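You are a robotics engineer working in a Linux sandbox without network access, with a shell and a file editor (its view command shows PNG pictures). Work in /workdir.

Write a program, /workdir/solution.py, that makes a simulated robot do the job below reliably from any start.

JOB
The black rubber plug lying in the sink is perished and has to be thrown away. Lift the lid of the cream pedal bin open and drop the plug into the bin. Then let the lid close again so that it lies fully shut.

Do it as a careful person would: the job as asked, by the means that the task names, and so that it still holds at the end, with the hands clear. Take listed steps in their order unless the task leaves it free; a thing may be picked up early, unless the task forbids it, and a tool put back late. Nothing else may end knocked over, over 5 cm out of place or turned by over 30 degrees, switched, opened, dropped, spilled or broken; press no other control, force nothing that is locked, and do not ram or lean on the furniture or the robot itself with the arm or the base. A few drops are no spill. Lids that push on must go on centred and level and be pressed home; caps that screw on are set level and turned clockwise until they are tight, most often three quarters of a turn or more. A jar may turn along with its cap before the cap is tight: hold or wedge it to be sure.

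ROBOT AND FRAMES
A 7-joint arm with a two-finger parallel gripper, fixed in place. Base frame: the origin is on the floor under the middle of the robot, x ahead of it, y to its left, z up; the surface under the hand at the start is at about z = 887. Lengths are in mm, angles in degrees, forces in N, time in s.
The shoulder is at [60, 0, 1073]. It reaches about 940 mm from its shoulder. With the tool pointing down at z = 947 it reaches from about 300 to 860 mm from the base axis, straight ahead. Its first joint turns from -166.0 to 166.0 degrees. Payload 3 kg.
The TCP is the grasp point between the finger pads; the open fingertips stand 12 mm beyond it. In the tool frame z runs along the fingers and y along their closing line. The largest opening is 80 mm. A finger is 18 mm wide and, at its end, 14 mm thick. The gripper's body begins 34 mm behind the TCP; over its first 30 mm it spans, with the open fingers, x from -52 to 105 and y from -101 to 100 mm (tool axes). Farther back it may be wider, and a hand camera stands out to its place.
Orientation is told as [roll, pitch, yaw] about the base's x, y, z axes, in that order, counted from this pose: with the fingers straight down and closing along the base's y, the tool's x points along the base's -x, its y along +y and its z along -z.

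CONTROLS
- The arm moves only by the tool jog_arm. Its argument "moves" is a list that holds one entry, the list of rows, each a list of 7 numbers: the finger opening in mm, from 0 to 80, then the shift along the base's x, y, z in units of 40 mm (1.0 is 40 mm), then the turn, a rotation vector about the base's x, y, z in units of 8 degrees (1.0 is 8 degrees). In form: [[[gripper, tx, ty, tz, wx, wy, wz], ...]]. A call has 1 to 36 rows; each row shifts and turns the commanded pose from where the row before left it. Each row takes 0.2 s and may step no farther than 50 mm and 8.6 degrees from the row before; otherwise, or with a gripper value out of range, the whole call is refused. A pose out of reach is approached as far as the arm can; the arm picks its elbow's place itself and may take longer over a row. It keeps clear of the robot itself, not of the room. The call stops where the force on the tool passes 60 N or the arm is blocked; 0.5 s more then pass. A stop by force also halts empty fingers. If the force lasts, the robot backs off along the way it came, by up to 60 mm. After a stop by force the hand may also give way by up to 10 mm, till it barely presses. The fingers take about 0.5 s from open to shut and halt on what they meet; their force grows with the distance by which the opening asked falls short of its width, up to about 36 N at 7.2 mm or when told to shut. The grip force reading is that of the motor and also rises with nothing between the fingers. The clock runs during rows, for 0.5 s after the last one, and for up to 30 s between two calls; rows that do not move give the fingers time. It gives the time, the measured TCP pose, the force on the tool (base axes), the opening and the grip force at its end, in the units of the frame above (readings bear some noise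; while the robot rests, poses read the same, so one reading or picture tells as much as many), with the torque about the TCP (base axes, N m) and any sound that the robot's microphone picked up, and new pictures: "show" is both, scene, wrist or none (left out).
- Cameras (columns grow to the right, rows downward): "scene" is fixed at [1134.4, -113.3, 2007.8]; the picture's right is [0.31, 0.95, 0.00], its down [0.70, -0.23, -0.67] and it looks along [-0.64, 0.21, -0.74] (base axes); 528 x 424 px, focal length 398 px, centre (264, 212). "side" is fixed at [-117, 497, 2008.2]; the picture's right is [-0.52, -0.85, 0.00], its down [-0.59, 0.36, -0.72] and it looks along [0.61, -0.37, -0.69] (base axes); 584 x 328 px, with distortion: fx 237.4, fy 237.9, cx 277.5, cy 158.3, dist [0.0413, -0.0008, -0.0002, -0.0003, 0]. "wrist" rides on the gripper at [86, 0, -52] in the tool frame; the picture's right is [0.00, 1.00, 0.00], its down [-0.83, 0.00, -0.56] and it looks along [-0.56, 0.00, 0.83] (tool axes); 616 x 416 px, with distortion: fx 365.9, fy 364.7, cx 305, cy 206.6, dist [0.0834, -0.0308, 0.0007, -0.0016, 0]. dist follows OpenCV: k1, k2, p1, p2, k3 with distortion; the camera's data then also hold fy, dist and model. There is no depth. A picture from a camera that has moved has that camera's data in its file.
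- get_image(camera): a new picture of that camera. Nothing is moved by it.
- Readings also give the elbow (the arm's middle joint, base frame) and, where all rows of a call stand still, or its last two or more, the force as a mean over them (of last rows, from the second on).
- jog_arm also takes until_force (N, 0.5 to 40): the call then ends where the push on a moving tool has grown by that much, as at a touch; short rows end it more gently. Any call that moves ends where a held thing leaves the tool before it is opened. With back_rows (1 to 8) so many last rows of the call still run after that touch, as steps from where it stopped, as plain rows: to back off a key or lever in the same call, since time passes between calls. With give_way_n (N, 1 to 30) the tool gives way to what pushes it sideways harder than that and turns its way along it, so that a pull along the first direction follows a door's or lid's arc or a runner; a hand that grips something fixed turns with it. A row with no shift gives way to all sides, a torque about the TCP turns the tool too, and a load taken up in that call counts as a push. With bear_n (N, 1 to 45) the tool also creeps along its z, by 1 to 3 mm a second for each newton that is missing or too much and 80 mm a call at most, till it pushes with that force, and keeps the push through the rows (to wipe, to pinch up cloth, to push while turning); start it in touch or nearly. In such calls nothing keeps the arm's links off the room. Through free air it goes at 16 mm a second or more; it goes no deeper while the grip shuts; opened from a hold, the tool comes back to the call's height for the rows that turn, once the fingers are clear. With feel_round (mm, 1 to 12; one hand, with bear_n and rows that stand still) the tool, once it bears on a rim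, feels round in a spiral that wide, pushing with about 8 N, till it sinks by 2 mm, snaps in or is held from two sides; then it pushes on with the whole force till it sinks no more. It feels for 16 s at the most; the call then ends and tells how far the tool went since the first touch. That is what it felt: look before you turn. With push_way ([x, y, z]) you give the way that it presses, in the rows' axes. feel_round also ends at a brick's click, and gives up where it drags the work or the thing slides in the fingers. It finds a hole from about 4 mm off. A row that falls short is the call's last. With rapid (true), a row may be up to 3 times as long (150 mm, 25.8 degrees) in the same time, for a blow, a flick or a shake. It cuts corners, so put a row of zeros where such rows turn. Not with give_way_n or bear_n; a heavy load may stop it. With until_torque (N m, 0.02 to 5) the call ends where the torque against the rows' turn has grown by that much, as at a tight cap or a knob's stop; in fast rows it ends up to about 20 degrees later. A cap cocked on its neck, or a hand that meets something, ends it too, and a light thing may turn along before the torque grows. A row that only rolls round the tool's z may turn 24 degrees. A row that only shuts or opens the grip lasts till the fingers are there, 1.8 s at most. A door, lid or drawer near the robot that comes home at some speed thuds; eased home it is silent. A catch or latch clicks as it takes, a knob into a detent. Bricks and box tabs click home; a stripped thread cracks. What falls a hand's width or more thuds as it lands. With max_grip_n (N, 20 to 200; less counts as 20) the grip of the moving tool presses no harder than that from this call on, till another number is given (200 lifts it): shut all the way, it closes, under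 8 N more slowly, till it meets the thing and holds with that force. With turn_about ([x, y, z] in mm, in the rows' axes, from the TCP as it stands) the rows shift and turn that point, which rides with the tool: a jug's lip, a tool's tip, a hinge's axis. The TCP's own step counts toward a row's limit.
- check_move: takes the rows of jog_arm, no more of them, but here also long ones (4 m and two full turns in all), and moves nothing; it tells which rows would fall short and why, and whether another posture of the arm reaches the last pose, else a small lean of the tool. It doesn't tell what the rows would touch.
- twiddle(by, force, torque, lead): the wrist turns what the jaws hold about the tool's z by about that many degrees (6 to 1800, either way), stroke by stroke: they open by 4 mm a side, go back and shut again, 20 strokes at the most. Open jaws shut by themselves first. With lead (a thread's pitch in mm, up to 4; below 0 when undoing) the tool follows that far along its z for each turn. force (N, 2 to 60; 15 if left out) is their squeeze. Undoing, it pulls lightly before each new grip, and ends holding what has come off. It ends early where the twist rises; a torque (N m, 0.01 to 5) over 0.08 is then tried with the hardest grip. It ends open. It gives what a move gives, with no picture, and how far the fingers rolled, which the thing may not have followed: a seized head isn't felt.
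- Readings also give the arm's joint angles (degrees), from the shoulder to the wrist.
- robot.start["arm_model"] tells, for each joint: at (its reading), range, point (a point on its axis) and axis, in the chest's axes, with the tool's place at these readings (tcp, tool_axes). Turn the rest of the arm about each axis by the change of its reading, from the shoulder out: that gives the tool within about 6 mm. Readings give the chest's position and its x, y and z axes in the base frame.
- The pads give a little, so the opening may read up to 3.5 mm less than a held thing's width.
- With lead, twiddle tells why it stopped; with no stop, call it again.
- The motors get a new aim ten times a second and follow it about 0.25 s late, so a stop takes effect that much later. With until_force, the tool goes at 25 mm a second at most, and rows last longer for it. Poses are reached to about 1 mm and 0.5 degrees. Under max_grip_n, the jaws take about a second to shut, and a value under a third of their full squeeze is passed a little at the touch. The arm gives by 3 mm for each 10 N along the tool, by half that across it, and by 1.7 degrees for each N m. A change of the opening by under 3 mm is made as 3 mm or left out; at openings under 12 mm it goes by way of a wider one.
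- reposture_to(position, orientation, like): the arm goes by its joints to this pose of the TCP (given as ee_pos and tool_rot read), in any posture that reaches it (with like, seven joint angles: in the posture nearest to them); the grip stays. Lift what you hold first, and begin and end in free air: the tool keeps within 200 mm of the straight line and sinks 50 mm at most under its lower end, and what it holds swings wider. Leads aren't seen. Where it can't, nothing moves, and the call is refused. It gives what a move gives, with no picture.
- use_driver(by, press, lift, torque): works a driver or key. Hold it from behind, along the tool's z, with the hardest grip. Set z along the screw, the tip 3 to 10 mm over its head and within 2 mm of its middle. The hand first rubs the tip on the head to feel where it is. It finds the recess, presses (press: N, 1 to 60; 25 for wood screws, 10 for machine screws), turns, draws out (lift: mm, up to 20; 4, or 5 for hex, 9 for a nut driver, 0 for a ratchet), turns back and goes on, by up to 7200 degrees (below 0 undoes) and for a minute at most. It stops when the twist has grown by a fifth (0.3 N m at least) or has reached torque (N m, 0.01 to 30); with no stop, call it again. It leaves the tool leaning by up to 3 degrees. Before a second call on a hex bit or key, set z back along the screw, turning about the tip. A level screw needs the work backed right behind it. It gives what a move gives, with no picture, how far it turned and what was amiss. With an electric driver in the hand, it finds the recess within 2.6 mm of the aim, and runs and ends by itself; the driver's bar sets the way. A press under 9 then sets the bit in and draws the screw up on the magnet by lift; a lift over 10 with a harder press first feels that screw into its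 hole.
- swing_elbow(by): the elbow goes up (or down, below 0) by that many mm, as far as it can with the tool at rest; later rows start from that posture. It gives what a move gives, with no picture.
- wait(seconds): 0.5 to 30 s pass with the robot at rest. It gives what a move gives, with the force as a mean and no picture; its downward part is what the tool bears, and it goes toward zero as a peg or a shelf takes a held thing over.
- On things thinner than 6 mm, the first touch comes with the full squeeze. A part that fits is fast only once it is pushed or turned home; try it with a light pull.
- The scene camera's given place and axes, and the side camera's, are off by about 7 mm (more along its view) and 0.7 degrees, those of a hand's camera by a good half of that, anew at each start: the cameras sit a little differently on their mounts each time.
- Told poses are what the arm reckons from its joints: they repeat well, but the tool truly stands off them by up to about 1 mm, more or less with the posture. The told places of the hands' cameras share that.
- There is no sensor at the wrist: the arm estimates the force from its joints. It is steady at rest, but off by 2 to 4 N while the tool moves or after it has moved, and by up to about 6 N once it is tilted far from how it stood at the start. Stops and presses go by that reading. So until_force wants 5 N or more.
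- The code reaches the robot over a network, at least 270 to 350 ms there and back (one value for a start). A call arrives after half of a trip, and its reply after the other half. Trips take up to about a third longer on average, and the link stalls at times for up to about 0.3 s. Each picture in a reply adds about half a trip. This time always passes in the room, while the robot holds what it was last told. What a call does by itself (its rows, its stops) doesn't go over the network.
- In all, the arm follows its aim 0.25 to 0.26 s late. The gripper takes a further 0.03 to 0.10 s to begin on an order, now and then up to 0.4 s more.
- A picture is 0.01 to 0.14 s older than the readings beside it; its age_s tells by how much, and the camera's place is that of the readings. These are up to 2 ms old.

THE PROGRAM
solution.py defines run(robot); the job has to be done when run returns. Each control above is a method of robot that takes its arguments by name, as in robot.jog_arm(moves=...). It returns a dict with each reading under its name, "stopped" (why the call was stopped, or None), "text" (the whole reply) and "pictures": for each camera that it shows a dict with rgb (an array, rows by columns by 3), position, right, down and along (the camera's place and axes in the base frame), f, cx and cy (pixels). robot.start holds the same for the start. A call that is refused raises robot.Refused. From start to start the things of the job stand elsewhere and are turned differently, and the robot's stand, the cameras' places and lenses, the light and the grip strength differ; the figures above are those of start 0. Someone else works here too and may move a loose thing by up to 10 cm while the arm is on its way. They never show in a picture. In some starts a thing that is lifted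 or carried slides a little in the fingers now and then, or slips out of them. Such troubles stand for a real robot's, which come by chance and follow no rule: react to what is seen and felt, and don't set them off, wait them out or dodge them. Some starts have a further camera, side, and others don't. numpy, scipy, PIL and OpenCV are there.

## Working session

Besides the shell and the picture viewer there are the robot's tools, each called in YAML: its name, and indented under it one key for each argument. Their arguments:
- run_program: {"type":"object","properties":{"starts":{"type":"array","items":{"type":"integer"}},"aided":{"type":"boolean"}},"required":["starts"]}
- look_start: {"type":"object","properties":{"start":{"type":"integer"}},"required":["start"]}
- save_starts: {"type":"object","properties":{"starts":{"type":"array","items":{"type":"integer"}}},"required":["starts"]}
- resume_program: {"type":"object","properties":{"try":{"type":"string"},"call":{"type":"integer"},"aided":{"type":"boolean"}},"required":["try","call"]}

Start 0 reads:
time: 0.0
ee_pos: [563.8, -97.4, 1306.7]
tool_rot: [0.1, -0.1, 0.0]
ft_force: [0.0, 0.0, 0.0]
ft_torque: [0.0, 0.0, 0.0]
grip_width: 80.1
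grip_force: 0.1
joint angles: [-7.5, -5.8, -3.2, 90.5, -0.2, 95.3, -10.7]
elbow: [109.0, -11.0, 1396.1]
chest position: [-0.1, 0.0, 1072.9]
chest axes: [[1.0, 0.0, 0.0], [0.0, 1.0, 0.0], [0.0, 0.0, 1.0]]
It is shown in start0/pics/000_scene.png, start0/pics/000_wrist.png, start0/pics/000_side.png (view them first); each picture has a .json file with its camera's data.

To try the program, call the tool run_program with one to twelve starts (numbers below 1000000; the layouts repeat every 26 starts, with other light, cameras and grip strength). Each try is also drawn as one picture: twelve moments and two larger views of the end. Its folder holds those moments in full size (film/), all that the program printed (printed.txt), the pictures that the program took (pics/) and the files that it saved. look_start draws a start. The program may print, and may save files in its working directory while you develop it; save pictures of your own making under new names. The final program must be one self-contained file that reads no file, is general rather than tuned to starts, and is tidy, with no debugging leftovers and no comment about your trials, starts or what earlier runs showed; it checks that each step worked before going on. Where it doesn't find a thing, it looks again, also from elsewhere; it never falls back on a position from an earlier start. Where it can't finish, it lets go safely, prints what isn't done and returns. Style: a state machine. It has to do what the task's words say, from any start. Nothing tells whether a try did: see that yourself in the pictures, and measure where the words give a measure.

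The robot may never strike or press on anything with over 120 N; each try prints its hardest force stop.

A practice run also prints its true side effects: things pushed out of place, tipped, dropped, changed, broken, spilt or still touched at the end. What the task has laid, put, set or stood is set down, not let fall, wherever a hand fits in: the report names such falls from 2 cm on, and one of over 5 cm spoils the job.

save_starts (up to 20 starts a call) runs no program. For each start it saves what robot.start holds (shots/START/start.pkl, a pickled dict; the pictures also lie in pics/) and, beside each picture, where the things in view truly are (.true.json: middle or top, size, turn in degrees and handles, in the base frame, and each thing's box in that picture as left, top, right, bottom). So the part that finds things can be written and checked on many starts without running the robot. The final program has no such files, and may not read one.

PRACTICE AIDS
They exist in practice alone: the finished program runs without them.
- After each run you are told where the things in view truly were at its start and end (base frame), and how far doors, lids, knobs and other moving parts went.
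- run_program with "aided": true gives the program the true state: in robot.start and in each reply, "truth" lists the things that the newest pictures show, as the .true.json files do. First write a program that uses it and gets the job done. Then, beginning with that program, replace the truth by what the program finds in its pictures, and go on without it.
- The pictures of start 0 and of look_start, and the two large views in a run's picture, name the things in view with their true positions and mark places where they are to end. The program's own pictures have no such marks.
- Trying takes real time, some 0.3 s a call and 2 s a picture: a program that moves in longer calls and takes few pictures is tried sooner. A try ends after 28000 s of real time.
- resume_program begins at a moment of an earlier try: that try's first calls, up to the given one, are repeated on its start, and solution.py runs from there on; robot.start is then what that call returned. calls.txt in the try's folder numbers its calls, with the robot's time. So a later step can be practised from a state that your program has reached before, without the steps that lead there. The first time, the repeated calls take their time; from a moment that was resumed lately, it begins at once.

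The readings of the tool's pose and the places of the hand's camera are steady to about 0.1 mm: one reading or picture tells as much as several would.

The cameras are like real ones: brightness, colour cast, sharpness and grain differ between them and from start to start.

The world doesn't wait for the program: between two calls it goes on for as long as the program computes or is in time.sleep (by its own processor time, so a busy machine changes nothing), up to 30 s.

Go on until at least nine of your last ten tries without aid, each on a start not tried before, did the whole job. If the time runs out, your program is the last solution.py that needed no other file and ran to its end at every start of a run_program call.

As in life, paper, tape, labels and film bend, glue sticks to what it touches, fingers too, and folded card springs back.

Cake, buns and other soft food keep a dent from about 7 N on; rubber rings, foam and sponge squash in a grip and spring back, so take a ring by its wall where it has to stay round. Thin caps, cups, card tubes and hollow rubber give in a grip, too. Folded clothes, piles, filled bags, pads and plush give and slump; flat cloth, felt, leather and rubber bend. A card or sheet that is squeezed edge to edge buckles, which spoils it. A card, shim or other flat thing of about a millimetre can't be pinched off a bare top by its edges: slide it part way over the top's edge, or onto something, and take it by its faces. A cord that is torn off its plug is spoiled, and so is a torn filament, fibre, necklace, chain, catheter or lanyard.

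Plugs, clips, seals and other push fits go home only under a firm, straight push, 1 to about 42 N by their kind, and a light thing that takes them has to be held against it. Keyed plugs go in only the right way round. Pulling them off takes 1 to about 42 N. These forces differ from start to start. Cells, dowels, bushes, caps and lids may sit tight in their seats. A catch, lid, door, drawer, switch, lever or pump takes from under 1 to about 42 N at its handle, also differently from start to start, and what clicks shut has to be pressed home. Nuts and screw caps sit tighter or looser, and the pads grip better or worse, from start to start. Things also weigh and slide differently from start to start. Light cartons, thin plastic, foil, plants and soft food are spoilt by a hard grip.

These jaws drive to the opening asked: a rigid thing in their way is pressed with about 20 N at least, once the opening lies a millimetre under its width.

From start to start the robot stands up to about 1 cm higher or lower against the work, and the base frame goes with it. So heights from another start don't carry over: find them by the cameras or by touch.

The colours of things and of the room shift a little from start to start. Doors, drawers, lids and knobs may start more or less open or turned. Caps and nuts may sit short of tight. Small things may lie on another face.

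```bash
cd /workdir; ls -laR . | head -50; cat start0/pics/*.json; nproc; free -g; python3 -c "import cv2, numpy, scipy; print(cv2.__version__, numpy.__version__, scipy.__version__)"; pip list 2>/dev/null
```

```text
.:
total 16
drwxr-xr-x  4 agent agent 4096 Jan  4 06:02 .
drwxr-xr-x 22 root  root  4096 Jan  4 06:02 ..
drwxr-xr-x  2 agent agent 4096 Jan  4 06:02 pics
drwxr-xr-x  3 agent agent 4096 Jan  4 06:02 start0

./pics:
total 8
drwxr-xr-x 2 agent agent 4096 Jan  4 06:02 .
drwxr-xr-x 4 agent agent 4096 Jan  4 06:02 ..

./start0:
total 12
drwxr-xr-x 3 agent agent 4096 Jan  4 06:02 .
drwxr-xr-x 4 agent agent 4096 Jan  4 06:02 ..
drwxr-xr-x 2 agent agent 4096 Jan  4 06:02 pics

./start0/pics:
total 996
drwxr-xr-x 2 agent agent   4096 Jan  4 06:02 .
drwxr-xr-x 3 agent agent   4096 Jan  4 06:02 ..
-rw-r--r-- 1 agent agent    196 Jan  1  1970 000_scene.json
-rw-r--r-- 1 agent agent 375229 Jan  1  1970 000_scene.png
-rw-r--r-- 1 agent agent    276 Jan  1  1970 000_side.json
-rw-r--r-- 1 agent agent 303168 Jan  1  1970 000_side.png
-rw-r--r-- 1 agent agent    273 Jan  1  1970 000_wrist.json
-rw-r--r-- 1 agent agent 312037 Jan  1  1970 000_wrist.png
{"position": [1134.4, -113.3, 2007.8], "right": [0.3109, 0.9504, 0.0], "down": [0.7037, -0.2302, -0.6722], "along": [-0.6389, 0.209, -0.7404], "f": 397.9, "cx": 264.0, "cy": 212.0, "age_s": 0.111}{"position": [-117.0, 497.0, 2008.2], "right": [-0.5187, -0.855, 0.0], "down": [-0.5939, 0.3603, -0.7193], "along": [0.615, -0.3731, -0.6947], "f": 237.4, "cx": 277.5, "cy": 158.3, "fy": 237.9, "dist": [0.0413, -0.0008, -0.0002, -0.0003, 0], "model": "radial", "age_s": 0.122}{"position": [477.4, -97.4, 1357.7], "right": [-0.0004, 1.0, 0.0012], "down": [0.8251, -0.0003, 0.5651], "along": [0.5651, 0.0013, -0.8251], "f": 365.9, "cx": 305.0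, "cy": 206.6, "fy": 364.7, "dist": [0.0834, -0.0308, 0.0007, -0.0016, 0], "model": "radial", "age_s": 0.103}2
               total        used        free      shared  buff/cache   available
Mem:               3           0           3           0           0           3
Swap:              0           0           0
4.12.0 2.3.5 1.16.1
```

View /workdir/start0/pics/000_scene.png

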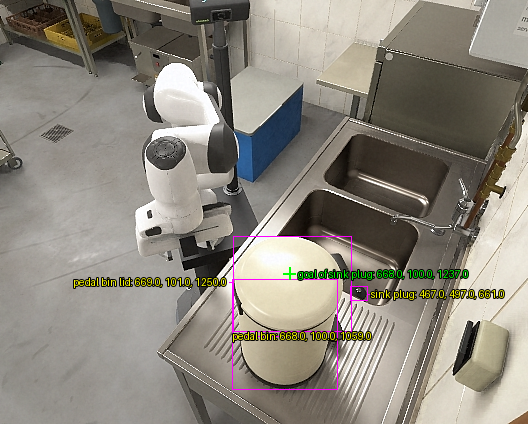

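View /workdir/start0/pics/000_wrist.png

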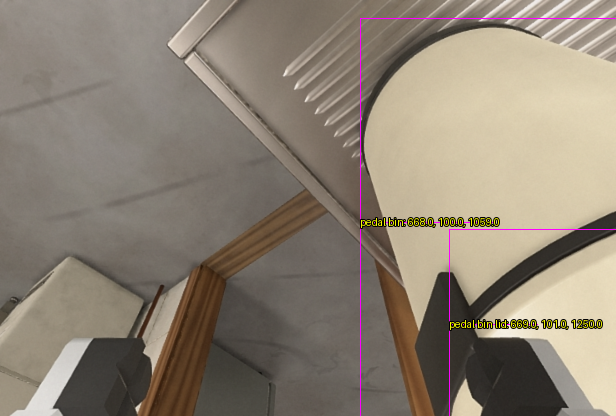

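View /workdir/start0/pics/000_side.png

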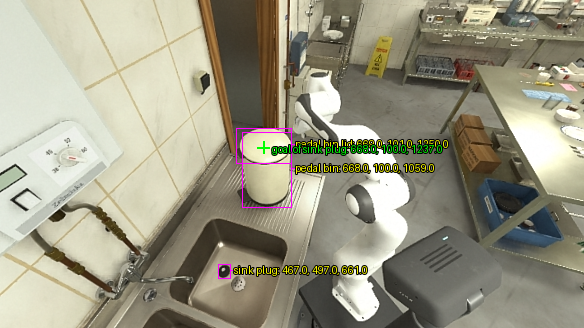

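save_starts:
  starts: [0,1,2,3,4,5,6,7,8,9,10,11,12,13,14,15,16,17,18,19]

```text
shots/0: start.pkl, pics/000_scene.true.json, pics/000_wrist.true.json, pics/000_side.true.json
shots/1: start.pkl, pics/000_scene.true.json, pics/000_wrist.true.json, pics/000_side.true.json
shots/2: start.pkl, pics/000_scene.true.json, pics/000_wrist.true.json, pics/000_side.true.json
shots/3: start.pkl, pics/000_scene.true.json, pics/000_wrist.true.json, pics/000_side.true.json
shots/4: start.pkl, pics/000_scene.true.json, pics/000_wrist.true.json, pics/000_side.true.json
shots/5: start.pkl, pics/000_scene.true.json, pics/000_wrist.true.json, pics/000_side.true.json
shots/6: start.pkl, pics/000_scene.true.json, pics/000_wrist.true.json
shots/7: start.pkl, pics/000_scene.true.json, pics/000_wrist.true.json, pics/000_side.true.json
shots/8: start.pkl, pics/000_scene.true.json, pics/000_wrist.true.json, pics/000_side.true.json
shots/9: start.pkl, pics/000_scene.true.json, pics/000_wrist.true.json, pics/000_side.true.json
shots/10: start.pkl, pics/000_scene.true.json, pics/000_wrist.true.json, pics/000_side.true.json
shots/11: start.pkl, pics/000_scene.true.json, pics/000_wrist.true.json, pics/000_side.true.json
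shots/12: start.pkl, pics/000_scene.true.json, pics/000_wrist.true.json, pics/000_side.true.json
shots/13: start.pkl, pics/000_scene.true.json, pics/000_wrist.true.json
shots/14: start.pkl, pics/000_scene.true.json, pics/000_wrist.true.json, pics/000_side.true.json
shots/15: start.pkl, pics/000_scene.true.json, pics/000_wrist.true.json, pics/000_side.true.json
shots/16: start.pkl, pics/000_scene.true.json, pics/000_wrist.true.json, pics/000_side.true.json
shots/17: start.pkl, pics/000_scene.true.json, pics/000_wrist.true.json
shots/18: start.pkl, pics/000_scene.true.json, pics/000_wrist.true.json, pics/000_side.true.json
shots/19: start.pkl, pics/000_scene.true.json, pics/000_wrist.true.json, pics/000_side.true.json
```

save_starts:
  starts: [20,21,22,23,24,25,26,27,28,29,30,31,32,33,34,35,36,37,38,39]

```text
shots/20: start.pkl, pics/000_scene.true.json, pics/000_wrist.true.json, pics/000_side.true.json
shots/21: start.pkl, pics/000_scene.true.json, pics/000_wrist.true.json, pics/000_side.true.json
shots/22: start.pkl, pics/000_scene.true.json, pics/000_wrist.true.json
shots/23: start.pkl, pics/000_scene.true.json, pics/000_wrist.true.json, pics/000_side.true.json
shots/24: start.pkl, pics/000_scene.true.json, pics/000_wrist.true.json, pics/000_side.true.json
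shots/25: start.pkl, pics/000_scene.true.json, pics/000_wrist.true.json, pics/000_side.true.json
shots/26: start.pkl, pics/000_scene.true.json, pics/000_wrist.true.json, pics/000_side.true.json
shots/27: start.pkl, pics/000_scene.true.json, pics/000_wrist.true.json, pics/000_side.true.json
shots/28: start.pkl, pics/000_scene.true.json, pics/000_wrist.true.json, pics/000_side.true.json
shots/29: start.pkl, pics/000_scene.true.json, pics/000_wrist.true.json, pics/000_side.true.json
shots/30: start.pkl, pics/000_scene.true.json, pics/000_wrist.true.json, pics/000_side.true.json
shots/31: start.pkl, pics/000_scene.true.json, pics/000_wrist.true.json
shots/32: start.pkl, pics/000_scene.true.json, pics/000_wrist.true.json
shots/33: start.pkl, pics/000_scene.true.json, pics/000_wrist.true.json, pics/000_side.true.json
shots/34: start.pkl, pics/000_scene.true.json, pics/000_wrist.true.json, pics/000_side.true.json
shots/35: start.pkl, pics/000_scene.true.json, pics/000_wrist.true.json, pics/000_side.true.json
shots/36: start.pkl, pics/000_scene.true.json, pics/000_wrist.true.json, pics/000_side.true.json
shots/37: start.pkl, pics/000_scene.true.json, pics/000_wrist.true.json, pics/000_side.true.json
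shots/38: start.pkl, pics/000_scene.true.json, pics/000_wrist.true.json, pics/000_side.true.json
shots/39: start.pkl, pics/000_scene.true.json, pics/000_wrist.true.json
```

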